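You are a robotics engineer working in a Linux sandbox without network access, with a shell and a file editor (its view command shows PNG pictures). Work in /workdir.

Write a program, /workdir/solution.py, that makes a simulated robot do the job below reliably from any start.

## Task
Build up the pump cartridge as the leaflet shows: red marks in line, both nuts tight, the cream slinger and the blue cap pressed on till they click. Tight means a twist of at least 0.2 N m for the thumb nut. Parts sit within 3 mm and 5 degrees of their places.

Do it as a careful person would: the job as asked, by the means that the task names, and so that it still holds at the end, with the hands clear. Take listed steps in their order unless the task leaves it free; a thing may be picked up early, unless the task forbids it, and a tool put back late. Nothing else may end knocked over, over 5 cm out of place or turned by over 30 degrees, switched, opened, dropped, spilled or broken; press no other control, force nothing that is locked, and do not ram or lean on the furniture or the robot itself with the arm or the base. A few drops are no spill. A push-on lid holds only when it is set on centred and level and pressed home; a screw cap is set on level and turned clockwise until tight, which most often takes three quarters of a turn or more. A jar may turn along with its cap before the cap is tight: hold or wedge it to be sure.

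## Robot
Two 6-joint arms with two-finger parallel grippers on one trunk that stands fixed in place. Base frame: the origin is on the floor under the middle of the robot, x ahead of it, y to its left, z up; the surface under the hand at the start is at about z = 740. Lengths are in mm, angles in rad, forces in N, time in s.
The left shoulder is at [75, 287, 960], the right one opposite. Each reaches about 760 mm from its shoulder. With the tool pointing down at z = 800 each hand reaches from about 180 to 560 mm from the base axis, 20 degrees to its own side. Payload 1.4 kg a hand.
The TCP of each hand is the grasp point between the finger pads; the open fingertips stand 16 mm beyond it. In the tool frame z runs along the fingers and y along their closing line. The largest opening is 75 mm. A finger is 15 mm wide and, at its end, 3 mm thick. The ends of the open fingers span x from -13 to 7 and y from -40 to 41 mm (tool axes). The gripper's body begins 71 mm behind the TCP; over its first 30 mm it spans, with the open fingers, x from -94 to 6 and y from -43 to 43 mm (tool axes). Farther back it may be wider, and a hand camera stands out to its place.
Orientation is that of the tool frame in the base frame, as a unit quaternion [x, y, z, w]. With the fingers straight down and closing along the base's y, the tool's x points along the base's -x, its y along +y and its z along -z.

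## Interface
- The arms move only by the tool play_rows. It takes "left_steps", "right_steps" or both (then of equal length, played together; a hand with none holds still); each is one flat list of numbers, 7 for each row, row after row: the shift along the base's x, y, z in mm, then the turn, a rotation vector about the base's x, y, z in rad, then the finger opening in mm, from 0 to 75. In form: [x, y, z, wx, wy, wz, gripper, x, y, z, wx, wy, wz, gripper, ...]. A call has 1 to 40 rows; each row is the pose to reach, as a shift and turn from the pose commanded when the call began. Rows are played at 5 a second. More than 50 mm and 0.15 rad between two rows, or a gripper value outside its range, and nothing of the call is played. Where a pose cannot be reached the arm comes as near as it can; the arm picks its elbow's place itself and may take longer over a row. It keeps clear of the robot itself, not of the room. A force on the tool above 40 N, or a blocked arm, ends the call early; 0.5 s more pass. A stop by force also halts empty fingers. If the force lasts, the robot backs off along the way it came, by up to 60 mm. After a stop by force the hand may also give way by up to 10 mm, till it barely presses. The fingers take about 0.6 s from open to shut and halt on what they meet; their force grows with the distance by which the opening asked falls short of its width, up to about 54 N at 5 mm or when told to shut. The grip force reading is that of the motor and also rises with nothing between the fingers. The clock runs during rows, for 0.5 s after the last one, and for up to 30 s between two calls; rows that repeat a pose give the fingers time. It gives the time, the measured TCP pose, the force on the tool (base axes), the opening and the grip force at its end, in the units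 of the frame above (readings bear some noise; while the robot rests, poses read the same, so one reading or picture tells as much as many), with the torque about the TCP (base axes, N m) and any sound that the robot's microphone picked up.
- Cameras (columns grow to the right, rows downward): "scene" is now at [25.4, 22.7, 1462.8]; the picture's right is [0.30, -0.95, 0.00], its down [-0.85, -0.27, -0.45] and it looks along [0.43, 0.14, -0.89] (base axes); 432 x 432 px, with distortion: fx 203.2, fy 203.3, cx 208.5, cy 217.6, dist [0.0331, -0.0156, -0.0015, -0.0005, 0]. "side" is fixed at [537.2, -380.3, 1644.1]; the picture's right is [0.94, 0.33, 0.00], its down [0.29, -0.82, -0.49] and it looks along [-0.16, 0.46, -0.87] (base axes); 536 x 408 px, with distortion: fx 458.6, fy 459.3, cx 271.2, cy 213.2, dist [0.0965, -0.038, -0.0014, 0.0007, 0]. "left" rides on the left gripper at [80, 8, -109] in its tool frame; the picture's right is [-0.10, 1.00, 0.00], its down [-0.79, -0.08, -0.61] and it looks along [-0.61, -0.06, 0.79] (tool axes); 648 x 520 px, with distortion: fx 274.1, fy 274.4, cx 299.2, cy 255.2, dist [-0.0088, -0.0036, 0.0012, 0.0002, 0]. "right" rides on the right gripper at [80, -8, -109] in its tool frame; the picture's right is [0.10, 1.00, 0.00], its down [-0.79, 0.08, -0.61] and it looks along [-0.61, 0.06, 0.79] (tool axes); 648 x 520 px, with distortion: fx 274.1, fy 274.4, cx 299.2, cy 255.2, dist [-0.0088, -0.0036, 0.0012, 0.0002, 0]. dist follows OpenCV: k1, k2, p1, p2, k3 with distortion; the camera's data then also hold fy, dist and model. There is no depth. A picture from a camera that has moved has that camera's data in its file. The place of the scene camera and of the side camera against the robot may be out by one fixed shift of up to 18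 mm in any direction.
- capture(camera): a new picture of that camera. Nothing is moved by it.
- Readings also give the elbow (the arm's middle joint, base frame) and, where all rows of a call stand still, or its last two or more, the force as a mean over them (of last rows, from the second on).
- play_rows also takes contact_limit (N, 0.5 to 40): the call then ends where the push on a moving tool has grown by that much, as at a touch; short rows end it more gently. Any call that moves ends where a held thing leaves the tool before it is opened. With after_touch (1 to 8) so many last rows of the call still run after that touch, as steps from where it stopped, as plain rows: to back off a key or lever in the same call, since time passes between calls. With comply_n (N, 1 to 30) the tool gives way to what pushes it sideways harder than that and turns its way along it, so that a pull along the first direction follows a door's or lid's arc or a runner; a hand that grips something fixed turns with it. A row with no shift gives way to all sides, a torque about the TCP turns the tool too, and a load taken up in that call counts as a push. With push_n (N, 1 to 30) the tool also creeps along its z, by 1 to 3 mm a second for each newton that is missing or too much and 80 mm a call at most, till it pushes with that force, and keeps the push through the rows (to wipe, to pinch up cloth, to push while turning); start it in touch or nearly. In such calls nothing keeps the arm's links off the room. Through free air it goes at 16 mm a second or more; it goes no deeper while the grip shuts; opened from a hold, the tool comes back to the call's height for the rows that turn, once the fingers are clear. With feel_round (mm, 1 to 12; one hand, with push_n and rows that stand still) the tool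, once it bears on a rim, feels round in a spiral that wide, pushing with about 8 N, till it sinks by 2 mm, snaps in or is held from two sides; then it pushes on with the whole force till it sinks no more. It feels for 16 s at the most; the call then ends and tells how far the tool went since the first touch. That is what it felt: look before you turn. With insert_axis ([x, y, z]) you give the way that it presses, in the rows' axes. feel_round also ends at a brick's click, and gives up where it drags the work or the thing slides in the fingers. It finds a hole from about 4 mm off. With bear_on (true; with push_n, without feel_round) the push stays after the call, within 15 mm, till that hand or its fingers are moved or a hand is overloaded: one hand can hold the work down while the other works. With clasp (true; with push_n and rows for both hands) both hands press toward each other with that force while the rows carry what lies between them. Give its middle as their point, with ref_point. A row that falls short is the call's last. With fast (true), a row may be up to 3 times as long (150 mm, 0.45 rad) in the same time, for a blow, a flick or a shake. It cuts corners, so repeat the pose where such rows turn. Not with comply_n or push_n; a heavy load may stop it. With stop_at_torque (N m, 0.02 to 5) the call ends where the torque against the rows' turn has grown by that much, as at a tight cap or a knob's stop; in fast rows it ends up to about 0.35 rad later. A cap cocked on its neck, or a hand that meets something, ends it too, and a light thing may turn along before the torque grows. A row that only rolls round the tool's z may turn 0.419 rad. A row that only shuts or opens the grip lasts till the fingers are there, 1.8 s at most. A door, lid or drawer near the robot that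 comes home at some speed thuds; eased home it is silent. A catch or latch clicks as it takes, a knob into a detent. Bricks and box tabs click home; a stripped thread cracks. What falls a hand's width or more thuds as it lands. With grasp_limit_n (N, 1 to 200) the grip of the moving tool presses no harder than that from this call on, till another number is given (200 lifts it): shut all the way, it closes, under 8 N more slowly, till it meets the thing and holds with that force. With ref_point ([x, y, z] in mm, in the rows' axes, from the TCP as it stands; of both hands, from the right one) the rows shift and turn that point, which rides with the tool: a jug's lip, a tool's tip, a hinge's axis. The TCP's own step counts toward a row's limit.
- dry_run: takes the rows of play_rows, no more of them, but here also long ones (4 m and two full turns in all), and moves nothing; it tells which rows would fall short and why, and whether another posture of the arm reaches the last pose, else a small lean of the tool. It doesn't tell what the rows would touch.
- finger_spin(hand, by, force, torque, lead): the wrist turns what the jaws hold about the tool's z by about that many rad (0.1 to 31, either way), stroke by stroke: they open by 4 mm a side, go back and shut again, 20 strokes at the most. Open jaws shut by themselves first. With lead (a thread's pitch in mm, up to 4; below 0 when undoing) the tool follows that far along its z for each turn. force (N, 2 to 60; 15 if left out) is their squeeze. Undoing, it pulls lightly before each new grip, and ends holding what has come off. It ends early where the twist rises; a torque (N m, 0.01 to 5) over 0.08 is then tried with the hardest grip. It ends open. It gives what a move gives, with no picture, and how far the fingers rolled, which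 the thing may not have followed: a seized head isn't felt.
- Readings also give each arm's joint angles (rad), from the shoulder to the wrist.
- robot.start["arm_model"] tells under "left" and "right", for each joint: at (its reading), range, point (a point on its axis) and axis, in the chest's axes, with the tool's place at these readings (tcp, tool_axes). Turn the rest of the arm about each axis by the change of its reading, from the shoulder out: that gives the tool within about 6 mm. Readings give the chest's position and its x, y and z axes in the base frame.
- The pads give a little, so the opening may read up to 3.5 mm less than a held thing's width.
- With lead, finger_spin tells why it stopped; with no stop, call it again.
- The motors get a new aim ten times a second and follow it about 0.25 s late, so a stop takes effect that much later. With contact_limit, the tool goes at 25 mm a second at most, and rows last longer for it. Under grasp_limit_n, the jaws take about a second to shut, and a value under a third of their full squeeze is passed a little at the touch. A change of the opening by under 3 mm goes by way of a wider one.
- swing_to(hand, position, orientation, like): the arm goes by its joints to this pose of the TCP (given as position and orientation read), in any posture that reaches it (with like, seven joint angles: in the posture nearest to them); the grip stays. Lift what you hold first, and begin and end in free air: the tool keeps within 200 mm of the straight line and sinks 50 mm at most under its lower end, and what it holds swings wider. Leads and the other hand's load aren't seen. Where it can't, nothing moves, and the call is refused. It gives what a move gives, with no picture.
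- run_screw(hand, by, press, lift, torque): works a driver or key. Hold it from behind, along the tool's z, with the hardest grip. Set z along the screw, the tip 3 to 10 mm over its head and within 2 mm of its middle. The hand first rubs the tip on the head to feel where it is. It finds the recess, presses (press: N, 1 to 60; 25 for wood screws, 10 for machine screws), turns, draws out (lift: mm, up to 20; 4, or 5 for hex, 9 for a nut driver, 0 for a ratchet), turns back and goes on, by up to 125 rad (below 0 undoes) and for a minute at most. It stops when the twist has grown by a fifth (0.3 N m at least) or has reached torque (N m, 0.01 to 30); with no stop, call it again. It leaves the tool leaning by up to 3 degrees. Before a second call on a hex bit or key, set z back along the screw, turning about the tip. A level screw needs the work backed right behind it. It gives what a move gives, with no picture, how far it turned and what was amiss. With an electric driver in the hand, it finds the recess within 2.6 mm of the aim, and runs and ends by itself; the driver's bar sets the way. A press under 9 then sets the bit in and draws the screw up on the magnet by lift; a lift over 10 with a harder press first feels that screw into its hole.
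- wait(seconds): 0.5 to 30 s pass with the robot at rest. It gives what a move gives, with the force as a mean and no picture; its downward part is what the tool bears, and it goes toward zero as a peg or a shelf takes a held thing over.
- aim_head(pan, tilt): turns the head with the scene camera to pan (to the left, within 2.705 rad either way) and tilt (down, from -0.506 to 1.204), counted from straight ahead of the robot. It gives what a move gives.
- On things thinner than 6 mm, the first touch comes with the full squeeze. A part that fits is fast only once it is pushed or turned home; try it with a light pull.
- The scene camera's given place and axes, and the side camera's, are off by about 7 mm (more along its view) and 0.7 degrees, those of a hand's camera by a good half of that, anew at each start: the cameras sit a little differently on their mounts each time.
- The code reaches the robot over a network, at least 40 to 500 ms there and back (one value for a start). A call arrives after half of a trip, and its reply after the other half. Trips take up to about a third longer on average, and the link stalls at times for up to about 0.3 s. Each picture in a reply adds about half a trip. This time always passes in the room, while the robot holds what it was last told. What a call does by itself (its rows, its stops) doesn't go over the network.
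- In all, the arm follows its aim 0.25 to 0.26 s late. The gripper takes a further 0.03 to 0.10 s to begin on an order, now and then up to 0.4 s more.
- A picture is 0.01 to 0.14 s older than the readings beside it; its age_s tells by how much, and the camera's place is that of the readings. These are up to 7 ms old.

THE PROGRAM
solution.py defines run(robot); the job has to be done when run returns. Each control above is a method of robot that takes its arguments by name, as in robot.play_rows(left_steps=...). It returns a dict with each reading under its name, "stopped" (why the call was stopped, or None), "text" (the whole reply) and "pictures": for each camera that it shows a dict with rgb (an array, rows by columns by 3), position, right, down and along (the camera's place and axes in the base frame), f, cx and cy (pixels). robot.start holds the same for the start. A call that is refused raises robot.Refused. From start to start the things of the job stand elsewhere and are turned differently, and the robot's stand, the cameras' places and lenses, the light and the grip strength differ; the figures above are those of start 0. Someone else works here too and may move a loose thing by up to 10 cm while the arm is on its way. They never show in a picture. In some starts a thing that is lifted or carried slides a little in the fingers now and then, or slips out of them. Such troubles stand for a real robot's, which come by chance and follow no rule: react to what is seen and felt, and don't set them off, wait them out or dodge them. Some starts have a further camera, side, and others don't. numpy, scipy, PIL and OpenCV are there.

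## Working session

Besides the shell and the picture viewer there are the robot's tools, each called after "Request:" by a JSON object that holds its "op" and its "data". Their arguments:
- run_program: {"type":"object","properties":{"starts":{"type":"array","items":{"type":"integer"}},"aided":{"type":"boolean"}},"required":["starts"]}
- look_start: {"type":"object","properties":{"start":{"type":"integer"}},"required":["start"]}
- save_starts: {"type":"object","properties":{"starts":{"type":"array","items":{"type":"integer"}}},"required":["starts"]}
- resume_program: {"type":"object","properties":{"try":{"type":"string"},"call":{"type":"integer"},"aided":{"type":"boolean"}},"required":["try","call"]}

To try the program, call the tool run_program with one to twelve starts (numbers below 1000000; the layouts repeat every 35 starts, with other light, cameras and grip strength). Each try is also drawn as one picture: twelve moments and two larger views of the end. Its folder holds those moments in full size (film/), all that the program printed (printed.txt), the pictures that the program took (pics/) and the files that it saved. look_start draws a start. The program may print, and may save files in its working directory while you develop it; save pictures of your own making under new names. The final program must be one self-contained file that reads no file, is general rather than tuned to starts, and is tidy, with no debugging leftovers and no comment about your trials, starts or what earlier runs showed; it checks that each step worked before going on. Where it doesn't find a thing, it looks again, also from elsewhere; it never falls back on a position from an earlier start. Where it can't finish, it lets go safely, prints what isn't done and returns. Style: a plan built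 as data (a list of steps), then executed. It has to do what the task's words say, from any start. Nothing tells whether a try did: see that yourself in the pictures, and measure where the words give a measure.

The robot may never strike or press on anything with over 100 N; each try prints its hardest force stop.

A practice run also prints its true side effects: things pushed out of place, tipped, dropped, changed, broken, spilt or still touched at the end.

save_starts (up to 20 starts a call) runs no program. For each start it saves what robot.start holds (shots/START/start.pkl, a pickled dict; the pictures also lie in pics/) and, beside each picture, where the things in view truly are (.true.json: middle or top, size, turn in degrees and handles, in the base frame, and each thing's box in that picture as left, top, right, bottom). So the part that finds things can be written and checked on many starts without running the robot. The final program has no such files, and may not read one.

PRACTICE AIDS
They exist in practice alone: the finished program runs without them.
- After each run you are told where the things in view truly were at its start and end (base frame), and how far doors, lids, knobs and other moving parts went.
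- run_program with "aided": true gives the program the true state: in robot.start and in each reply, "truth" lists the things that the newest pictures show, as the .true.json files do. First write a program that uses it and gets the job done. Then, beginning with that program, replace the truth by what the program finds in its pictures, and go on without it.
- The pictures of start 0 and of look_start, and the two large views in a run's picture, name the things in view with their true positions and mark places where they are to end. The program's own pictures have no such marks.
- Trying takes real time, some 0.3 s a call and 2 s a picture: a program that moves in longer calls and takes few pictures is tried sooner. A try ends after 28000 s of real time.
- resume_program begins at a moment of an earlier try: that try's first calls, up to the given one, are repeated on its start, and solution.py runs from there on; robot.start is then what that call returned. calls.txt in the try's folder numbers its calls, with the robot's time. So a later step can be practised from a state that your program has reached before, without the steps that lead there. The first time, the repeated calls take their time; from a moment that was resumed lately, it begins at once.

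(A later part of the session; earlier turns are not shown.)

```bash
cd /workdir; cat src/d_vision.py src/e_world.py
```

```text
# ---------------------------------------------------------------- fitting shapes to pictures

LINEAR_LIGHT = ((np.arange(256) / 128) ** 2.2).astype(np.float32)


def sample(image, pixels, interpolation=cv2.INTER_LINEAR):
    return cv2.remap(image, pixels.astype(np.float32), None, interpolation, borderMode=cv2.BORDER_REPLICATE)


class Picture:
    """A picture of a hand's camera. Its pose T and the grippers in it are filled in by the world model."""

    def __init__(self, data):
        self.rgb = np.ascontiguousarray(data["rgb"], np.uint8)
        self.size = np.array(self.rgb.shape[1::-1])
        self.focal = np.array([data["f"], data.get("fy", data["f"])])
        self.middle = np.array([data["cx"], data["cy"]])
        self.distortion = data.get("dist", np.zeros(5))
        self.T, self.grippers, self.arm, self.postures = pose(), [], None, []

    def project(self, points):
        """The pixels of points given in the camera's frame."""
        k1, k2, p1, p2, _ = self.distortion
        x, y = np.moveaxis(np.clip(points[..., :2] / np.maximum(points[..., 2:], 1), -2, 2), -1, 0)
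        r2 = x * x + y * y
        scale = 1 + k1 * r2 + k2 * r2 * r2 + 2 * p1 * y + 2 * p2 * x
        return np.stack([x * scale + p2 * r2, y * scale + p1 * r2], -1) * self.focal + self.middle

    def pixels(self, points):
        return self.project(apply(inv(self.T), points))

    def shows(self, pixels, border=3):
        return np.all((pixels > border) & (pixels < self.size - 1 - border), axis=-1)

    def distance(self, point):
        return norm(self.T[:3, 3] - point)

    def cover(self, bodies, corner=(0, 0), size=None):
        """A mask of the pixels that the bodies (pairs of shape and pose) take up."""
        mask = np.zeros((self.size if size is None else size)[::-1], np.uint8)
        for shape, T in bodies:
            for solid in shape.solids:
                outline = np.round((self.pixels(apply(T, solid.corners)) - corner) * 8).astype(np.int32)
                cv2.fillConvexPoly(mask, cv2.convexHull(outline), 1, shift=3)
        return mask


class View:
    """The piece of a picture round one place, with the bodies that may stand in the way of it."""

    def __init__(self, picture, centre, radius, bodies=()):
        self.picture, self.camera, self.eye = picture, inv(picture.T), picture.T[:3, 3]
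        ball = picture.pixels(centre + 1.1 * radius * unit(np.array(list(product((-1, 0, 1), repeat=3)))))
        self.corner = np.clip(ball.min(0) - 6, 0, picture.size - 12).astype(int)
        self.size = np.clip(ball.max(0) + 6, self.corner + 12, picture.size).astype(int) - self.corner
        self.window = np.s_[self.corner[1]:self.corner[1] + self.size[1], self.corner[0]:self.corner[0] + self.size[0]]
        self.light = cv2.GaussianBlur(LINEAR_LIGHT[picture.rgb[self.window]], (0, 0), 0.6)
        self.grain = {}
        self.screens = []
        way, depth = unit(centre - self.eye), picture.distance(centre)
        for shape, T, grow in [(*body, 1.0) for body in picture.grippers] + [(*body, -0.2) for body in bodies]:
            for solid in shape.solids:
                offset = apply(T, solid.centre) - self.eye
                if norm(np.cross(offset, way)) < solid.radius + radius and offset @ way < depth + solid.radius + radius:
                    self.screens.append((solid, inv(T), grow))

    def direction(self, blur):
        """For each pixel, how clearly an edge runs through it and which way (as a doubled angle)."""
        if blur not in self.grain:
            image = cv2.GaussianBlur(self.picture.rgb[self.window].astype(np.float32), (0, 0), blur)
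            gradient = (cv2.Sobel(image, -1, 1, 0) + 1j * cv2.Sobel(image, -1, 0, 1)) / 8
            self.grain[blur] = (gradient ** 2).sum(2) / ((np.abs(gradient) ** 2).sum(2) + 16 / blur)
        return self.grain[blur]

    def outline(self, shape, T):
        """The shape's visible edge points: pixel, normal, length in pixels, group, and motion with the pose."""
        C = self.camera @ T
        edges = shape.edges(inv(C)[:3, 3])
        edges = edges[self.picture.shows(self.picture.project(apply(C, edges[:, :3])))]
        for solid, frame, grow in self.screens:
            edges = edges[~solid.hides(apply(frame @ T, edges[:, :3]), apply(frame, self.eye), grow)]
        points = apply(C, edges[:, :3])
        pixels = self.picture.project(points)
        piece = self.picture.project(points + edges[:, 3:6] @ C[:3, :3].T) - pixels
        normal = unit(np.c_[-piece[:, 1], piece[:, 0]])
        slope = np.c_[normal * self.picture.focal, -(normal * (pixels - self.picture.middle)).sum(1)]
        slope = slope / np.maximum(points[:, 2:], 1) @ C[:3, :3]
        return (pixels - self.corner, normal, norm(piece, axis=1), edges[:, 6].astype(int),
                np.c_[slope, np.cross(edges[:, :3], slope)])

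    def slide(self, shape, T, reach):
        """The shift in pixels (up to reach) at which the outline lies best on edges, and the length that does."""
        pixels, normal, length, _, _ = self.outline(shape, T)
        if len(pixels) == 0:
            return np.zeros(2), 0.0, 0.0
        stride, skip = 1 + int(reach / 12), 1 + len(pixels) // 150
        steps = np.arange(-int(reach / stride), int(reach / stride) + 1) * stride
        shifts = np.array([shift for shift in product(steps, steps) if np.hypot(*shift) <= reach + 0.5])
        at = np.clip(np.round(pixels[::skip]).astype(int) + shifts[:, None], 0, self.size - 1)
        wanted = (length * (normal @ (1, -1j)) ** 2)[::skip] * skip
        agreed = (self.direction(0.6 + 0.5 * stride)[at[..., 1], at[..., 0]] * wanted).real.sum(1)
        return shifts[agreed.argmax()], agreed.max(), length.sum()

    def steps(self, pixels, normal, reach):
        """Where the picture changes most steeply along each normal, and how clearly that is an edge (0 to 1)."""
        s = np.arange(-reach - 1, reach + 1.01, 0.5)
        line = pixels[:, None] + normal[:, None] * s[:, None]
        aside = 0.6 * np.c_[normal[:, 1], -normal[:, 0]][:, None]
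        one, other = (sample(self.light, line + sign * aside, cv2.INTER_CUBIC) for sign in (1, -1))
        profile = (one + other) / 2
        slope = norm(profile[:, 2:] - profile[:, :-2], axis=2)
        before, here, after = slope[:, :-2], slope[:, 1:-1], slope[:, 2:]
        peak = (here >= before) & (here > after)
        place = s[2:-2] + 0.25 * peak * (before - after) / np.minimum(before - 2 * here + after, -1e-9)
        across = np.maximum(here ** 2 - ((one - other)[:, 2:-2] ** 2).sum(2), 0)
        across *= peak * 58 ** 2 / np.maximum(profile[:, 2:-2].mean(2), 0.01) ** 1.1
        return place, across / (across + 50) * (across > 5)


@dataclass
class Fit:
    T: np.ndarray
    information: np.ndarray
    matched: float
    seen: float
    holes: float = 0.0  # above zero as far as the holes are there, below zero as far as they are missing

    @property
    def quality(self):
        return self.matched / max(self.seen, 1)


def align(shape, start, prior, views, reach, play=0.1, T=None):
    """Fit a shape's edges to the views, from about `reach` pixels off. Each view may be out by `play` pixels."""
    T = start if T is None else T
    first = 6 + 2 * len(views)
    stiffness = np.diag(np.r_[np.zeros(6), np.full(2 * len(views), play ** -2), shape.soft ** -2])
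    stiffness[:6, :6] = np.linalg.inv(prior)
    d = np.zeros(len(stiffness))
    if play > 1:
        d[6:first] = np.concatenate([view.slide(shape, T, 3 * play)[0] for view in views])
    for reach in [r for r in (12, 8, 5, 3) if r < 1.5 * reach] + [2, 2]:
        rows = []
        for k, view in enumerate(views):
            pixels, normal, length, group, motion = view.outline(shape, T)
            if len(pixels):
                J, own = np.zeros((len(pixels), len(d))), slice(6 + 2 * k, 8 + 2 * k)
                J[:, :6], J[:, own] = motion, normal
                J[np.arange(len(J)), first + group] = norm(motion[:, :3], axis=1)
                place, strength = view.steps(pixels + d[own], normal, reach)
                rows.append((J, length, place + (normal @ d[own])[:, None], strength, group % 4 == HOLE))
        if not rows:
            return Fit(start, np.zeros((6, 6)), 0, 0)
        J, length, place, strength, hole = map(np.concatenate, zip(*rows))
        d[:6] = 0
        pull = stiffness[:, :6] @ untwist(inv(start) @ T)
        for width in reach * np.array([0.6, 0.4, 0.3]):
            trust = strength / (1 + ((place - (J @ d)[:, None]) / width) ** 2) ** 2
            best = np.arange(len(J)), trust.argmax(1)
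            weight = trust[best] * np.minimum(length / 3, 1) / (0.7 * width) ** 2
            H = J.T @ (J * weight[:, None])
            d = np.linalg.solve(H + stiffness, J.T @ (weight * place[best]) - pull)
        T = T @ twist(d[:6])
    information = H[:6, :6] - H[:6, 6:] @ np.linalg.solve((H + stiffness)[6:, 6:], H[6:, :6])
    return Fit(T, information, trust[best] @ length, length.sum(), (trust[best] - 0.35) @ (length * hole))


def nudged(shape, T, prior, views, shifts):
    """The likeliest change of the pose that shifts the shape's middle by so many pixels in each view."""
    steps = np.r_[np.zeros((1, 3)), np.eye(3), np.cross(np.eye(3), shape.centre)] * 0.01
    points = apply(T, shape.centre + steps)
    J = np.vstack([(pixels[1:] - pixels[0]).T * 100 for pixels in (view.picture.pixels(points) for view in views)])
    return T @ twist(prior @ J.T @ np.linalg.solve(J @ prior @ J.T + np.eye(len(J)) / 2, np.concatenate(shifts)))


# ---------------------------------------------------------------- what is known of the arms and the things

class Frame:
    """Something with a pose in a parent's frame, whose six unknowns the world model keeps track of."""

    def __init__(self, world, T, covariance, parent=None):
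        self.world, self.local, self.parent = world, T, parent
        self.columns = world.enrol(self, covariance)

    @property
    def T(self):
        return self.local if self.parent is None else self.parent.T @ self.local

    def motion(self):
        """How the pose moves, in its own axes, with each unknown of the world model."""
        if self.parent is None:
            J = np.zeros((6, len(self.world.P)))
        else:
            J = adjoint(inv(self.local)) @ self.parent.motion()
        J[:, self.columns] += np.eye(6)
        return J

    def correct(self, d):
        self.local = self.local @ twist(d)

    def loosen(self, covariance):
        self.world.P[self.columns, self.columns] += covariance

    def reset(self, local, covariance, parent=None):
        self.local, self.parent = local, parent
        self.world.P[self.columns] = self.world.P[:, self.columns] = 0
        self.loosen(covariance)

    def reframe(self, change):
        """Lay the frame's axes differently, with no change in what is known."""
        A, P = adjoint(inv(change)), self.world.P
        P[self.columns] = A @ P[self.columns]
        P[:, self.columns] = P[:, self.columns] @ A.T
        self.local = self.local @ change

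    def attach(self, parent):
        """From now on ride with another parent (None: the room)."""
        local, J, P = self.T, self.motion(), self.world.P
        if parent is not None:
            local = inv(parent.T) @ local
            J = J - adjoint(inv(local)) @ parent.motion()
        P[self.columns] = J @ P
        P[:, self.columns] = P @ J.T
        self.local, self.parent = local, parent


class Thing(Frame):
    def __init__(self, world, kind, T, covariance):
        super().__init__(world, T, covariance)
        self.kind, self.shape, self.fitted = kind, kind.shape, False
        self.proof = 0.0  # how much the pictures so far speak for its lying this way round

    @property
    def centre(self):
        return apply(self.T, self.shape.centre)

    @property
    def body(self):
        return self.shape, self.T


class Arm:
    """Where an arm's tool truly is, from its readings and the errors of its joints as far as they are learnt."""

    BASE, OFFSET, GAIN, FLEX, SLACK = (slice(k, k + 6) for k in range(0, 30, 6))
    PLAY = np.array([0.12, 0.12, 0.12, 0.2, 0.2, 0.3]) * DEG

    def __init__(self, world, name):
        self.world, self.name = world, name
        self.chain = Chain(1 if name == "left" else -1)
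        self.usual_weight = self.chain.weight(MID_POSTURE)
        self.errors = np.zeros(30)
        self.errors[self.FLEX] = 0.006
        doubt = np.r_[np.repeat([4, 0.01], 3), np.repeat([0.02, 0.035], 3), np.repeat([0.01, 0.004], 6), self.PLAY]
        self.columns = world.enrol(self, np.diag(doubt ** 2))
        self.camera = Frame(world, self.chain.mount, scatter((3, 2, 4), 0.3), self)
        self.q, self.opening, self.held = MID_POSTURE, WIDEST, None
        self.force, self.torque = np.zeros(3), np.zeros(3)

    @property
    def base(self):
        return pose(self.chain.points[0]) @ twist(self.errors[self.BASE]) @ pose(-self.chain.points[0])

    @property
    def T(self):
        return self.forward(self.q)

    @property
    def body(self):
        return gripper(round(self.opening, 1)), self.T

    def weight(self, q):
        return self.chain.weight(q, self.held) - self.usual_weight

    def error(self, q):
        e = self.errors
        return e[self.OFFSET] + e[self.GAIN] * (q - MID_POSTURE) + e[self.FLEX] * self.weight(q) + e[self.SLACK]

    def forward(self, q):
        return self.base @ self.chain.forward(q + self.error(q))

    def inverse(self, T):
        q = true = self.chain.inverse(inv(self.base) @ T)
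        for _ in range(3):
            q = true - self.error(q)
        return q

    def motion(self):
        T, base = self.T, self.base
        joints = np.kron(np.eye(2), T[:3, :3].T @ base[:3, :3]) @ self.chain.jacobian(self.q + self.error(self.q))
        J = np.zeros((6, len(self.world.P)))
        J[:, self.columns] = np.hstack([adjoint(inv(T) @ base @ pose(self.chain.points[0])), joints,
                                        joints * (self.q - MID_POSTURE), joints * self.weight(self.q), joints])
        return J

    def correct(self, d):
        self.errors += d

    def slacken(self, keep):
        """Forget all but a share of what is known of the joints' play."""
        P, slack = self.world.P, np.r_[self.columns][self.SLACK]
        self.errors[self.SLACK] *= keep
        P[slack] *= keep
        P[:, slack] *= keep
        P[slack, slack] += (1 - keep ** 2) * self.PLAY ** 2

    def moved(self, q, opening):
        if norm(q - self.q) > 0.0015:
            self.slacken(0.9 * np.exp(-norm(q - self.q) / 0.5))
        self.q, self.opening = q, opening


class World:
    """A Kalman filter over the errors of both arms and the poses of all things found."""

    def __init__(self, robot):
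        self.robot, self.P, self.owners, self.things = robot, np.zeros((0, 0)), [], []
        self.arms = self.left, self.right = Hand(self, "left"), Hand(self, "right")
        self.doubt = self.P.copy()
        self.wall, self.bench, self.lost, self.misses, self.clicks = flat(0, -425, 0), None, [], [], 0

    def enrol(self, owner, covariance):
        columns = slice(len(self.P), len(self.P) + len(covariance))
        self.P = np.pad(self.P, (0, len(covariance)))
        self.P[columns, columns] = covariance
        self.owners.append(owner)
        return columns

    def add(self, kind, T, covariance):
        self.things.append(Thing(self, kind, T, covariance))
        return self.things[-1]

    def lose(self, thing):
        """Note that a thing has to be looked for again."""
        self.lost.append((thing.kind, thing.centre))
        if thing.kind is not STAND:
            self.things.remove(thing)

    def listen(self, reply):
        """Count the parts that are heard to snap in, less those that pop out again."""
        for line in reply["text"].splitlines():
            if line.startswith("heard"):
                self.clicks = max(self.clicks + line.count("snap") - line.count("pop"), 0)

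    @property
    def stand(self):
        return self.things[0]

    @property
    def holder(self):
        """The arm that holds something, if any."""
        return next((arm for arm in self.arms if arm.held), None)

    def all(self, kind):
        return [thing for thing in self.things if thing.kind is kind]

    def other(self, arm):
        return self.right if arm is self.left else self.left

    def bodies(self, *without):
        return [thing.body for thing in self.things if thing not in without]

    def obstacles(self, *without):
        """The room, and all things that no hand holds."""
        return self.bodies(self.left.held, self.right.held, *without) + [(WALL, self.wall), (BASE_PLATE, pose())]

    def learn(self, J, pull, gain):
        spread = self.P @ J.T
        self.P -= spread @ gain @ spread.T
        self.P = (self.P + self.P.T) / 2
        for owner in self.owners:
            owner.correct(spread[owner.columns] @ pull)

    def measure(self, J, surprise, noise):
        """Take in that the quantities which move as J says are larger than thought by `surprise`."""
        gain = np.linalg.inv(J @ self.P @ J.T + np.diag(np.square(noise)))
        self.learn(J, gain @ surprise, gain)

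    def rest(self, thing, height):
        """Take in that a thing stands level with its foot at this height."""
        T = thing.T
        J = np.kron(np.eye(2), T[:3, :3]) @ thing.motion()
        lean = np.cross(T[:3, 2] * np.sign(T[2, 2]), Z)
        self.measure(J[2:5], np.r_[height - T[2, 3], lean[:2]], (0.15, 0.001, 0.001))

    def place(self, picture, arm):
        picture.T, picture.grippers = arm.camera.T, [arm.body, self.other(arm).body]

    def sight(self, picture, arm, frame, shape, least=0.45):
        """Find a shape where the picture should show it and, if it is there, learn from that."""
        self.place(picture, arm)
        T = frame.T
        J = frame.motion() - adjoint(inv(T) @ picture.T) @ arm.camera.motion()
        prior = J @ self.P @ J.T + scatter(0.08, 0.08)
        doubt = np.sqrt(np.trace(prior[:3, :3]) + shape.radius ** 2 * np.trace(prior[3:, 3:]))
        view = View(picture, apply(T, shape.centre), shape.radius + 2 * doubt, self.bodies(frame))
        if frame is arm:
            view.screens = [screen for screen in view.screens if screen[2] < 0]
        motion = view.outline(shape, T)[4]
        if len(motion) < 8:
            return Fit(T, np.zeros((6, 6)), 0, 0)
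        reach = 2.5 * np.sqrt(np.percentile(((motion @ prior) * motion).sum(1), 80))
        guesses = [T]
        if reach > 3:
            turns = (0,) if reach < 15 else (0, -4, 4, -8, 8)
            guesses += [nudged(shape, turned, prior, [view], [view.slide(shape, turned, min(reach, 70))[0]])
                        for turned in T @ turn(Z, np.array(turns) * DEG)]
        fit = max((align(shape, T, prior, [view], min(reach, 3 + reach / 5), T=guess) for guess in guesses),
                  key=lambda fit: fit.matched)
        d = untwist(inv(T) @ fit.T)
        pull = np.linalg.solve(prior, d)
        if d @ pull > 40:
            fit.matched = 0
        if fit.quality >= least:
            self.learn(J, pull, np.linalg.solve(np.eye(6) + fit.information @ prior, fit.information))
            self.place(picture, arm)
        return fit
```

```bash
cd /workdir; cat src/f_find.py src/g_clear.py
```

```text
# ---------------------------------------------------------------- finding things

CELL = 2.5
GRID = np.stack(np.meshgrid(np.arange(140, 960, CELL), np.arange(-640, 880, CELL), [TABLE], indexing="ij"), -1)[:, :, 0]


def widened(mask, by):
    return cv2.dilate(mask.astype(np.uint8), cv2.getStructuringElement(cv2.MORPH_ELLIPSE, (2 * by + 1,) * 2))


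@lru_cache(24)
def tint(picture):
    """Each pixel's colour against that of the wood, which takes out the light and the camera's cast."""
    light = np.log(cv2.GaussianBlur(picture.rgb.astype(np.float32), (0, 0), 0.7) + 8)
    hue = light[..., :2] - light[..., 1:]
    warm = hue[::4, ::4][(hue[::4, ::4].sum(2) > 0.36) & (light[::4, ::4, 1] > 4)]
    hue -= np.median(warm, 0) if len(warm) > 500 else (0.21, 0.35)
    wood = (norm(hue, axis=2) < 0.09).astype(np.float32) + 1e-4
    ground = cv2.blur(light[..., 1] * wood, (61, 61)) / cv2.blur(wood, (61, 61))
    tints = np.clip(np.dstack([hue, light[..., 1] - ground]), (-0.65, -0.9, -1.98), (0.72, 0.72, 1.98))
    return (tints * 64).round().astype(np.int8)


def likeness(tints, colour):
    return np.exp(-0.5 * (((tints / np.float32(64) - np.float32(colour[0])) / np.float32(colour[1])) ** 2).sum(-1))


def from_above(pictures, height, value, bodies=(), unseen=0.0):
    """The mean of value(tints) over the pictures for each cell of the grid, at this height over the table."""
    total, weights = 0.02 * unseen, 0.02
    for picture in pictures:
        coarse = GRID[::4, ::4] + (1.5 * CELL, 1.5 * CELL, height)
        spread = np.dstack([picture.pixels(coarse), (300 / norm(coarse - picture.T[:3, 3], axis=2)) ** 3])
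        spread = cv2.resize(spread.astype(np.float32), GRID.shape[1::-1])
        clear = np.float32(1) - (widened(picture.cover(picture.grippers), 8) | widened(picture.cover(bodies), 3))
        seen = cv2.remap(np.dstack([value(tint(picture)) * clear, clear]), spread[..., :2], None, cv2.INTER_LINEAR)
        total, weights = total + seen[..., 0] * spread[..., 2], weights + seen[..., 1] * spread[..., 2]
    return total / weights


def bench_outline(pictures):
    """The cells of the grid that lie on the wooden bench."""
    wood = from_above(pictures, 0, lambda tints: likeness(tints, WOOD)) > 0.55
    _, labels, stats, _ = cv2.connectedComponentsWithStats(1 - widened(~wood, 4))
    largest = labels == 1 + stats[1:, cv2.CC_STAT_AREA].argmax()
    hull = cv2.convexHull(cv2.findNonZero(largest.astype(np.uint8)))
    return widened(cv2.fillConvexPoly(np.zeros(wood.shape, np.uint8), hull, 1), 4)


def pale_wood(tints):
    """Above zero on the trays' wood, below zero on the bench's."""
    return np.clip(tints @ np.float32([-0.4, 0.15, 0.05]), -1, 1) * likeness(tints, WOOD)


def spots(kind, pictures, bodies, area):
    """Patches of the kind's colour and size within an area, the clearest first, as poses of their middles."""
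    length, width = (26, 26) if kind in ROTORS else np.maximum(kind.size[:2], 11)
    band = 15 if length > 50 else 8
    half = int((np.hypot(length, width) / 2 + band) / CELL) + 2
    cells = np.dstack(np.mgrid[-half:half + 1, -half:half + 1]) * CELL
    yaws = np.arange(-np.pi / 2, np.pi / 2, 12 / length) if length > 50 else [0]
    best, where = np.zeros(GRID.shape[:2]), np.zeros(GRID.shape[:2] + (2,))
    for height in (13,) if length > 120 else (9, 22, 35):
        value = pale_wood if kind.colour is WOOD else lambda tints: likeness(tints, kind.colour)
        seen = from_above(pictures, height, value, bodies)
        for yaw in yaws:
            outside = (np.abs(cells @ turn(Z, yaw)[:2, :2]) - (length / 2, width / 2)).max(2)
            inner, outer = (outside < 0) & (outside > -30), (outside > 0) & (outside < band)
            score = cv2.filter2D(seen, -1, np.float32(inner / inner.sum() - outer / outer.sum())) * area
            where[score > best] = height, yaw
            best = np.maximum(best, score)
    while best.max() > 0.03:
        cell = np.unravel_index(best.argmax(), best.shape)
        yield flat(*GRID[cell][:2], TABLE + where[cell][0], where[cell][1])
        best[norm(GRID - GRID[cell], axis=2) < min(width + 5, 55)] = 0


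def attitudes(kind, upright):
    """The ways a thing may stand, or else lean on an edge or lie fallen over."""
    if kind in FIXTURES:
        return turn(Z, angles({LEAFLET: 1, STAND: 24}.get(kind, 4)))
    if kind in PLATES:
        tilts, spins = [(16, 8)], np.add.outer(angles(2), (-0.25, 0, 0.25)).ravel()
    else:
        tilts = [(30, 10), (60, 12), (90, 20)] + [(120, 16), (150, 8), (180, 1)] * (not kind.reversible)
        spins = [0] if kind.alike == ROUND else angles(16)[:8:1 if upright else 2]
    return [turn(Z, way) @ turn(Y, tilt * DEG) @ turn(Z, spin - way * (tilt < 45))
            for tilt, count in ([(0, 1)] if upright else tilts) for way in angles(count) for spin in spins]


def best_views(pictures, centre, radius, bodies, count):
    """Near views of a place from directions that differ."""
    ring = centre + np.c_[circle(min(radius, 60)), np.zeros(len(circle(min(radius, 60))))][::4]
    worth = {}
    for picture in pictures:
        free = picture.shows(picture.pixels(ring), 8)
        for shape, T in picture.grippers:
            free &= ~shape.hides(apply(inv(T), ring), apply(inv(T), picture.T[:3, 3]), 2)
        if free.mean() > 0.5:
            worth[picture] = free.mean() ** 2 / picture.distance(centre)
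    views = []
    while worth and len(views) < count:
        views.append(View(max(worth, key=worth.get), centre, radius, bodies))
        way = unit(centre - views[-1].eye)
        worth = {p: w * min(0.4 + norm(unit(centre - p.T[:3, 3]) - way), 1) for p, w in worth.items()
                 if p is not views[-1].picture}
    return views


def gap_below(shape, T, bodies):
    """How far a shape floats above the table and the other bodies (below zero: sinks into them)."""
    points = apply(T, shape.cloud)
    return min(points[:, 2].min() - TABLE, *[other.distance(apply(inv(B), points), 20).min() for other, B in bodies], 20)


def floor_under(points, bodies):
    """The height of the table, or of the highest level body, under each point."""
    floor = np.full(len(points), TABLE)
    for shape, T in bodies:
        local = apply(inv(T), points)
        for solid in shape.solids * int(tilt_of(T) < 0.1):
            local[:, 2] = solid.centre[2]
            floor = np.maximum(floor, np.where(solid.distance(local) < 0, T[2, 3] + solid.z1, 0))
    return floor


def near(bodies, centre, radius):
    return [(shape, T) for shape, T in bodies if norm(apply(T, shape.centre) - centre) < radius + shape.radius]


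def showing(points, normal, pictures, bodies):
    """Each picture that shows these points of a face, with their pixels and the square pixels to a square mm."""
    for picture in pictures:
        eye, pixels, middle = picture.T[:3, 3], picture.pixels(points), points.mean(0)
        screens = [(*body, 3) for body in picture.grippers] + [(*body, -2) for body in near(bodies, middle, 40)]
        hidden = any(shape.hides(apply(inv(T), points), apply(inv(T), eye), grow).any() for shape, T, grow in screens)
        if picture.shows(pixels).all() and not hidden:
            scale = picture.focal[0] / picture.distance(middle)
            yield picture, pixels[None], max(unit(eye - middle) @ normal - 0.15, 0) * scale ** 2


def redness(kind, T, pictures, bodies):
    """How much red the pictures show where a plate at T has its mark, in square pixels; below zero for none."""
    mark = apply(T, [[x, -30, z] for x in (-2, 0, 2) for z in np.array([0.3, 0.5, 0.7]) * kind.size[2]])
    total = 0.0
    for picture, pixels, scale in showing(mark, -T[:3, 1], pictures, bodies):
        red = sample(cv2.dilate(np.float32(tint(picture)[..., 0]), np.ones((3, 3))), pixels)
        total += (np.clip(red / 20, 0, 1).mean() - 0.4) * 8 * kind.size[2] * scale
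    return total


def hollowness(_, T, pictures, bodies):
    """How much of a dark hole they show where the slinger has its socket, in square pixels; below zero for none."""
    total = 0.0
    for picture, pixels, scale in showing(apply(T, np.r_[ring(0, 5), ring(0, 17)]), -T[:3, 2], pictures, bodies):
        middle, edge = np.median(sample(picture.rgb, pixels).mean(2).reshape(2, -1), axis=1) + 5
        total += (np.clip((1 - middle / edge) / 0.2, 0, 1) - 0.5) * 80 * scale
    return total


# For the parts whose outline hardly tells which way round they lie: the sign, its face, and the turn to the other way.
SIGNS = dict.fromkeys(MARKED, (redness, -Y, turn(Z, np.pi))) | {SLINGER: (hollowness, -Z, SLINGER.end_for_end)}


def way_round(kind, T, pictures, bodies):
    """Above zero as far as the pictures show a part's sign where T has it, below zero if they show it opposite."""
    if kind not in SIGNS:
        return 0.0
    sign, _, flip = SIGNS[kind]
    return sign(kind, T, pictures, bodies) - sign(kind, T @ flip, pictures, bodies)


@dataclass
class Finding:
    merit: float = -1.0
    kind: Kind = None
    T: np.ndarray = None
    proof: float = 0.0


def recognise(guesses, prior, pictures, bodies, loose=True):
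    """Which of the guesses (pairs of kind and pose) the pictures bear out best."""
    centre = np.mean([apply(T, kind.shape.centre) for kind, T in guesses], 0)
    radius, off = max(kind.shape.radius for kind, _ in guesses), 1.6 * np.sqrt(prior[0, 0])
    known = [body for body in bodies if body[0] not in (PLATE_TRAY.shape, PARTS_TRAY.shape)]
    views = best_views(pictures, centre, 1.1 * radius + off + 4, known if loose else bodies, 4)
    if not views:
        return Finding()
    reach = [off * view.picture.focal[0] / view.picture.distance(centre) for view in views]
    coloured = [likeness(tint(view.picture)[view.window], guesses[0][0].colour)
                * (1 - widened(view.picture.cover(known * loose + view.picture.grippers, view.corner, view.size), 2))
                for view in views]

    def explained(shape, T):
        inside = sum((widened(view.picture.cover([(shape, T)], view.corner, view.size), 1) * colour).sum()
                     for view, colour in zip(views, coloured))
        return (inside + 1) / (sum(colour.sum() for colour in coloured) + 3)

    def rough(kind, T):
        shifts, agreed, seen = zip(*[view.slide(kind.shape, T, far) for view, far in zip(views[:2], reach)])
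        moved = nudged(kind.shape, T, prior, views[:2], shifts)
        return sum(agreed) / (sum(seen) + 10) + 0.3 * explained(kind.shape, moved), T, moved

    findings = []
    for kind in dict.fromkeys(kind for kind, _ in guesses):
        for _, T, moved in sorted((rough(*guess) for guess in guesses if guess[0] is kind), key=lambda r: -r[0])[:6]:
            fit = align(kind.shape, T, prior, views, 3 + radius / 25, max(1.3 * np.mean(reach) / off, 1.5), moved)
            merit = fit.matched / (fit.seen + 10)
            if loose and radius < 80:
                merit += 0.3 * (explained(kind.shape, fit.T) - 1)
                merit -= 0.03 * max(abs(gap_below(kind.shape, fit.T, near(bodies, centre, radius))) - 3, 0)
            proof = way_round(kind, fit.T, pictures, bodies)
            details = fit.holes / (fit.seen + 10) * radius / 25 + 0.04 * np.tanh(proof / 20)
            findings.append((merit + details, Finding(merit, kind, fit.T, proof)))
    return max(findings, key=lambda entry: entry[0])[1]


def identify(kinds, spot, pictures, bodies, off=6.0):
    """Which of some kinds of one colour lies at about this spot, and how."""
    def resting(kind, attitude):
        T = spot @ attitude @ pose(-kind.shape.centre)
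        corners = apply(T, kind.shape.corners)
        floor = floor_under(corners, supports)
        levels = np.unique(np.r_[floor, floor_under(apply(spot, np.c_[circle(12), np.zeros(20)]), supports)].round())
        return [raised(T, (np.minimum(floor, level) - corners[:, 2]).max()) for level in levels]

    def best(upright, lean):
        guesses = [(kind, T) for kind in kinds for attitude in attitudes(kind, upright) for T in resting(kind, attitude)]
        prior = scatter((off, off, min(1.5 * lean, off)), (lean, lean, 12), pose(kinds[0].shape.centre))
        return recognise(guesses, prior, pictures, bodies)

    small = kinds[0].size[0] < 120
    supports = near(bodies, spot[:3, 3], 60) * int(small)
    standing = best(True, 3.5 if len(pictures) == 1 else 0.7)
    standing.merit += 0.06
    if standing.merit > (0.7 if kinds[0] in PLATES else 0.58) or not small:
        return standing
    return max(standing, best(False, 12), key=lambda finding: finding.merit)


# ---------------------------------------------------------------- keeping clear

RANDOM = np.random.default_rng(0)
RAISED_POSTURE = np.array([0, -0.5, 1.5, 1.3, 1.57, 0])
CUTS = np.array(FINGER)[::-1].T

# Balls as x, y, z, radius, and the share of the opening by which they move along y.
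HAND_CORNERS = np.array([(*corner, -1 if corner[2] == TIP else 1, side / 2) for side in (1, -1)
                         for solid in finger(side, 0) for corner in solid.high]
                        + [(*corner, 3, 0) for corner in GRIPPER_BODY[0].corners]
                        + [(x, y, z, 1, 0) for x, z in CAMERA_BOX for y in (-21, 0, 21)]
                        + [(88, y, -120, 13, 0) for y in (-9, 9)] + [(x, 0, -120, 13, 0) for x in (10, 35, 60)]
                        + [(-44, 0, -130, 45, 0)])
HAND_BALLS = np.array([(x, side * y, z, radius, side * share) for side in (1, -1) for x, y, z, radius, share in (
    (-2, 1.5, 8, 11, 0.5), (-9, 4, -11, 21, 0.5), (-22, 9, -37, 31, 0.5), (-60, 12, -58, 32, 0.5),
    (-18, 16, -80, 38, 0), (-68, 16, -80, 38, 0))] + [(88, 0, -120, 29, 0), (38, 0, -118, 28, 0), (-44, 0, -128, 44, 0)])
COLUMNS = np.array([(60, y, z, 62) for y in (300, -300) for z in (880, 950)] + [(0, 0, z, 55) for z in range(900, 1500, 80)])


def spread(balls, opening):
    """The middles of the balls for an opening, or for each of many."""
    return balls[:, :3] + np.multiply.outer(np.multiply.outer(opening, balls[:, 4]), Y)


def box_distance(*outside):
    outside = np.stack(np.broadcast_arrays(*outside))
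    return np.sqrt((np.maximum(outside, 0) ** 2).sum(0)) + np.minimum(outside.max(0), 0)


def hand_distance(points, shut, wide):
    """How far points in the tool's frame are from a hand whose fingers move between two openings."""
    x, y, z = points[..., 0], np.abs(points[..., 1]), points[..., 2]
    back, inside, outside = (np.interp(z, CUTS[0], CUTS[k]) for k in (1, 3, 4))
    fingers = box_distance(np.maximum(0.76 * (back - x), x - 7),
                           np.maximum(shut / 2 + inside - y, y - wide / 2 - outside), np.maximum(z - TIP, -70 - z))
    return np.minimum(fingers, np.maximum.reduce([np.abs(x + 43) - 54, y - 46, np.abs(z + 127) - 66]))


def hand_gap(tools, shut, wide, bodies, most=5.0, floor=TABLE):
    """The least gap, counted up to `most`, between the hand at each of the poses and the table or the bodies."""
    shut, wide = (np.broadcast_to(opening, len(tools)) for opening in (shut, wide))
    corners = apply(tools, spread(HAND_CORNERS, wide))
    gap = (corners[..., 2] - floor - HAND_CORNERS[:, 3]).min(1, initial=most)
    for shape, T in bodies:
        balls = apply(inv(T) @ tools, spread(HAND_BALLS, wide))
        rough = shape.hull.distance(balls.reshape(-1, 3)).reshape(balls.shape[:2]) - HAND_BALLS[:, 3]
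        close = np.flatnonzero((rough.min(1) < most + 8) & (gap > -2))
        for some in np.split(close, range(100, len(close), 100)) if len(close) else ():
            faces = shape.distance(apply(inv(T), corners[some]), 50) - HAND_CORNERS[:, 3]
            edges = hand_distance(apply(inv(tools[some]) @ T, shape.cloud), shut[some, None], wide[some, None])
            gap[some] = np.minimum.reduce([gap[some], faces.min(1), edges.min(1)])
    return gap


def link_balls(arm, q):
    """Balls round the upper arm (three), the forearm (three) and the wrist (two), for each posture."""
    p = np.moveaxis(arm.chain.frames(q)[1], -2, 0)
    middles = [p[k] + share * (p[k + 1] - p[k]) for k, share in
               ((1, 0.35), (1, 0.68), (1, 1), (2, 0.25), (2, 0.5), (2, 0.75), (3, 0), (3, 1))]
    return np.stack(middles, -2), np.array([45, 45, 65, 70, 62, 55, 58, 58])


def hand_balls(arm, q, opening):
    balls = HAND_BALLS
    if arm.held:
        size, centre = arm.held.kind.size, arm.held.shape.centre
        counts = np.ceil(size / 27).astype(int)
        middles = centre + ((np.array(list(np.ndindex(*counts))) + 0.5) / counts - 0.5) * size
        balls = np.r_[balls, [(*middle, norm(size / counts) / 2, 0) for middle in apply(arm.held.local, middles)]]
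    return apply(arm.forward(q), spread(balls, opening)), balls[:, 3]


def ball_gap(one, other):
    """The least gap between two sets of balls, for each posture."""
    gaps = norm(one[0][..., :, None, :] - other[0][..., None, :, :], axis=-1) - one[1][:, None] - other[1]
    return gaps.min((-1, -2))


def body_gap(balls, bodies):
    """The least gap between balls and the table or the hulls of bodies, for each posture."""
    points = balls[0].reshape(-1, 3)
    distance = np.min([points[:, 2] - TABLE] + [shape.hull.distance(apply(inv(T), points)) for shape, T in bodies], 0)
    return (distance.reshape(balls[0].shape[:-1]) - balls[1]).min(-1)


def arm_gap(arm, q, opening):
    """How far the arm's links keep from the room, and its hand from the robot's trunk and its own arm."""
    links, sizes = link_balls(arm, q)
    tools = arm.chain.forward(q)
    hand = apply(tools, spread(HAND_CORNERS, opening)), HAND_CORNERS[:, 3]
    return np.minimum.reduce([
        body_gap((links[..., 1:, :], sizes[1:]), arm.world.obstacles()),
        body_gap((hand[0] + 50 * Z, hand[1] + 5), [(BASE_PLATE, flat(0, 0, 50))]),
        ball_gap(hand, (COLUMNS[:, :3], COLUMNS[:, 3] + 8)),
        ball_gap((links[..., 3:, :], sizes[3:]), (COLUMNS[:, :3], COLUMNS[:, 3])),
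        ball_gap(hand, (links[..., :5, :], sizes[:5])),
        ball_gap((links, sizes), (COLUMNS[4:, :3], COLUMNS[4:, 3]))])


def mutual_gap(arm, q, other, p, hands=True):
    """How far one arm at q keeps from the other at p; the hands may be left to a finer test."""
    links, far_links = link_balls(arm, q), link_balls(other, p)
    hand, far_hand = hand_balls(arm, q, arm.opening), hand_balls(other, p, other.opening)
    gaps = [ball_gap(links, far_links) - 55, ball_gap(links, far_hand) - 40, ball_gap(hand, far_links) - 40]
    return np.minimum.reduce(gaps + [ball_gap(hand, far_hand)] * hands)


def free_gap(arm, q, opening):
    """How much air there is round the whole arm and what it holds."""
    other = arm.world.other(arm)
    return np.minimum.reduce([arm_gap(arm, q, opening) + 12, mutual_gap(arm, q, other, other.q),
                              body_gap(hand_balls(arm, q, opening), arm.world.obstacles())])


def rest_posture(arm):
    return arm.chain.inverse(flat(300, arm.chain.side * 285, 960) @ DOWN)


def route(arm, start, goal, opening):
    """Postures that lead from one posture to another through free air, or None."""
    def ways_out(q):
        T = arm.forward(q)
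        inward = unit((arm.chain.points[0] - T[:3, 3]) * (1, 1, 0))
        return arm.inverse(np.array([raised(T, 50), shifted(T, 110 * Z + 30 * inward), T @ pose(-70 * Z),
                                     shifted(T, 110 * Z + 50 * X), shifted(T, 50 * Z + 110 * inward)]))

    def is_free(q):
        wanted = np.min([least - 3 + 30 * norm(q - end, axis=1) for end, least in ends], axis=0, initial=22)
        return free_gap(arm, q, opening) > wanted

    ends = [(q, free_gap(arm, q, opening)) for q in (start, goal)]
    rest, halfway = rest_posture(arm), (start + goal) / 2
    shares = RANDOM.uniform(0, 1, (14, 6)) ** (2, 0.4, 0.4, 1, 1, 2)
    stops = np.vstack([ways_out(start), ways_out(goal), rest, halfway + shares * (rest - (0, 0.1, 0.2, 0.2, 0, 0) - halfway)])
    for count in (0, 200):
        more = RANDOM.choice([start, goal, RAISED_POSTURE], count) + RANDOM.normal(0, 1, (count, 6)) * RANDOM.uniform(0.1, 0.5, (count, 1))
        stops = np.r_[stops, more][arm.chain.room(np.r_[stops, more]) > 0]
        nodes = np.vstack([start, goal, stops[is_free(stops)]])
        lengths, open_legs = cdist(nodes, nodes) + 0.2, set()
        for _ in range(400):
            before, path = dijkstra(lengths, indices=1, return_predecessors=True)[1], [0]
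            if before[0] < 0:
                break
            while path[-1] != 1:
                path.append(before[path[-1]])
            for a, b in pairwise(path):
                if (a, b) not in open_legs and not is_free(np.linspace(nodes[a], nodes[b], 1 + int(14 * lengths[a, b]))).all():
                    lengths[a, b] = lengths[b, a] = 0
                    break
                open_legs.add((a, b))
            else:
                return nodes[path]
    return None


def viewpoints(arm, points, elevation, taken=(), shun=(), floor=TABLE, along=np.zeros(3)):
    """Postures from which the arm's camera has a near and open view of some points, the best first.

    The view should rise at about `elevation` degrees, differ from the eyes taken so far and, if a line is given, run
    along it. The hand stays above `floor`, and the arm keeps clear of the other one in each of the postures to shun.
    """
    world, count, target, mount = arm.world, 4000, np.mean(points, 0), arm.chain.mount
    other = world.other(arm)
    yaw, pitch, roll = RANDOM.uniform((-150, -55, -45), (150, 100, 45), (count, 3)).T * DEG
    distance = 120 + 260 * RANDOM.uniform(0, 1, count) ** 2 + 1.5 * norm(points - target, axis=1).max()
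    rays = unit(RANDOM.uniform((-0.75, -0.8, 1), (0.75, 0.1, 1), (count, 3))) @ mount[:3, :3].T
    turns = turn(Z, yaw) @ turn(Y, -pitch) @ turn(X, roll) @ DOWN
    tools = pose(target) @ turns @ pose(-mount[:3, 3] - distance[:, None] * rays)
    q, back = arm.inverse(tools), -(turns[:, :3, :3] @ rays[..., None])[..., 0]
    cost = distance / 70 + 2 * np.abs(np.arcsin(back[:, 2]) - elevation * DEG) + 0.3 * norm(q - arm.q, axis=1)
    cost -= 5 * np.abs(back @ along)
    for eye in taken:
        cost += 3 * np.maximum(back @ unit(eye - target) - 0.3, 0)
    seen = apply(inv(tools @ mount), points)
    framed = np.all(np.abs(seen[..., :2]) < (1, 0.86) * seen[..., 2:], axis=(1, 2))
    some = np.flatnonzero((arm.chain.room(q) > 0.08) & framed & (tools[:, 2, 3] > floor + TIP))
    some = some[np.argsort(cost[some])]
    covered = gripper(round(arm.opening)).hides(apply(inv(tools[some]), points).reshape(-1, 3), mount[:3, 3], 4)
    some = some[~covered.reshape(len(some), len(points)).any(1)]
    some = some[free_gap(arm, q[some], arm.opening) > 18]
    for posture in shun:
        some = some[mutual_gap(arm, q[some], other, posture) > 18]
    some = some[:30]
    screens = [other.body] + [body for body in near(world.bodies(other.held), target, 80) if body[0].radius > 50]
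    for k in some:
        eye = target + distance[k] * back[k]
        hidden = [shape.hides(apply(inv(T), points), apply(inv(T), eye), -1) for shape, T in screens]
        cost[k] += 4 * np.any(hidden, axis=0).mean()
    return q[some[np.argsort(cost[some])]]
```

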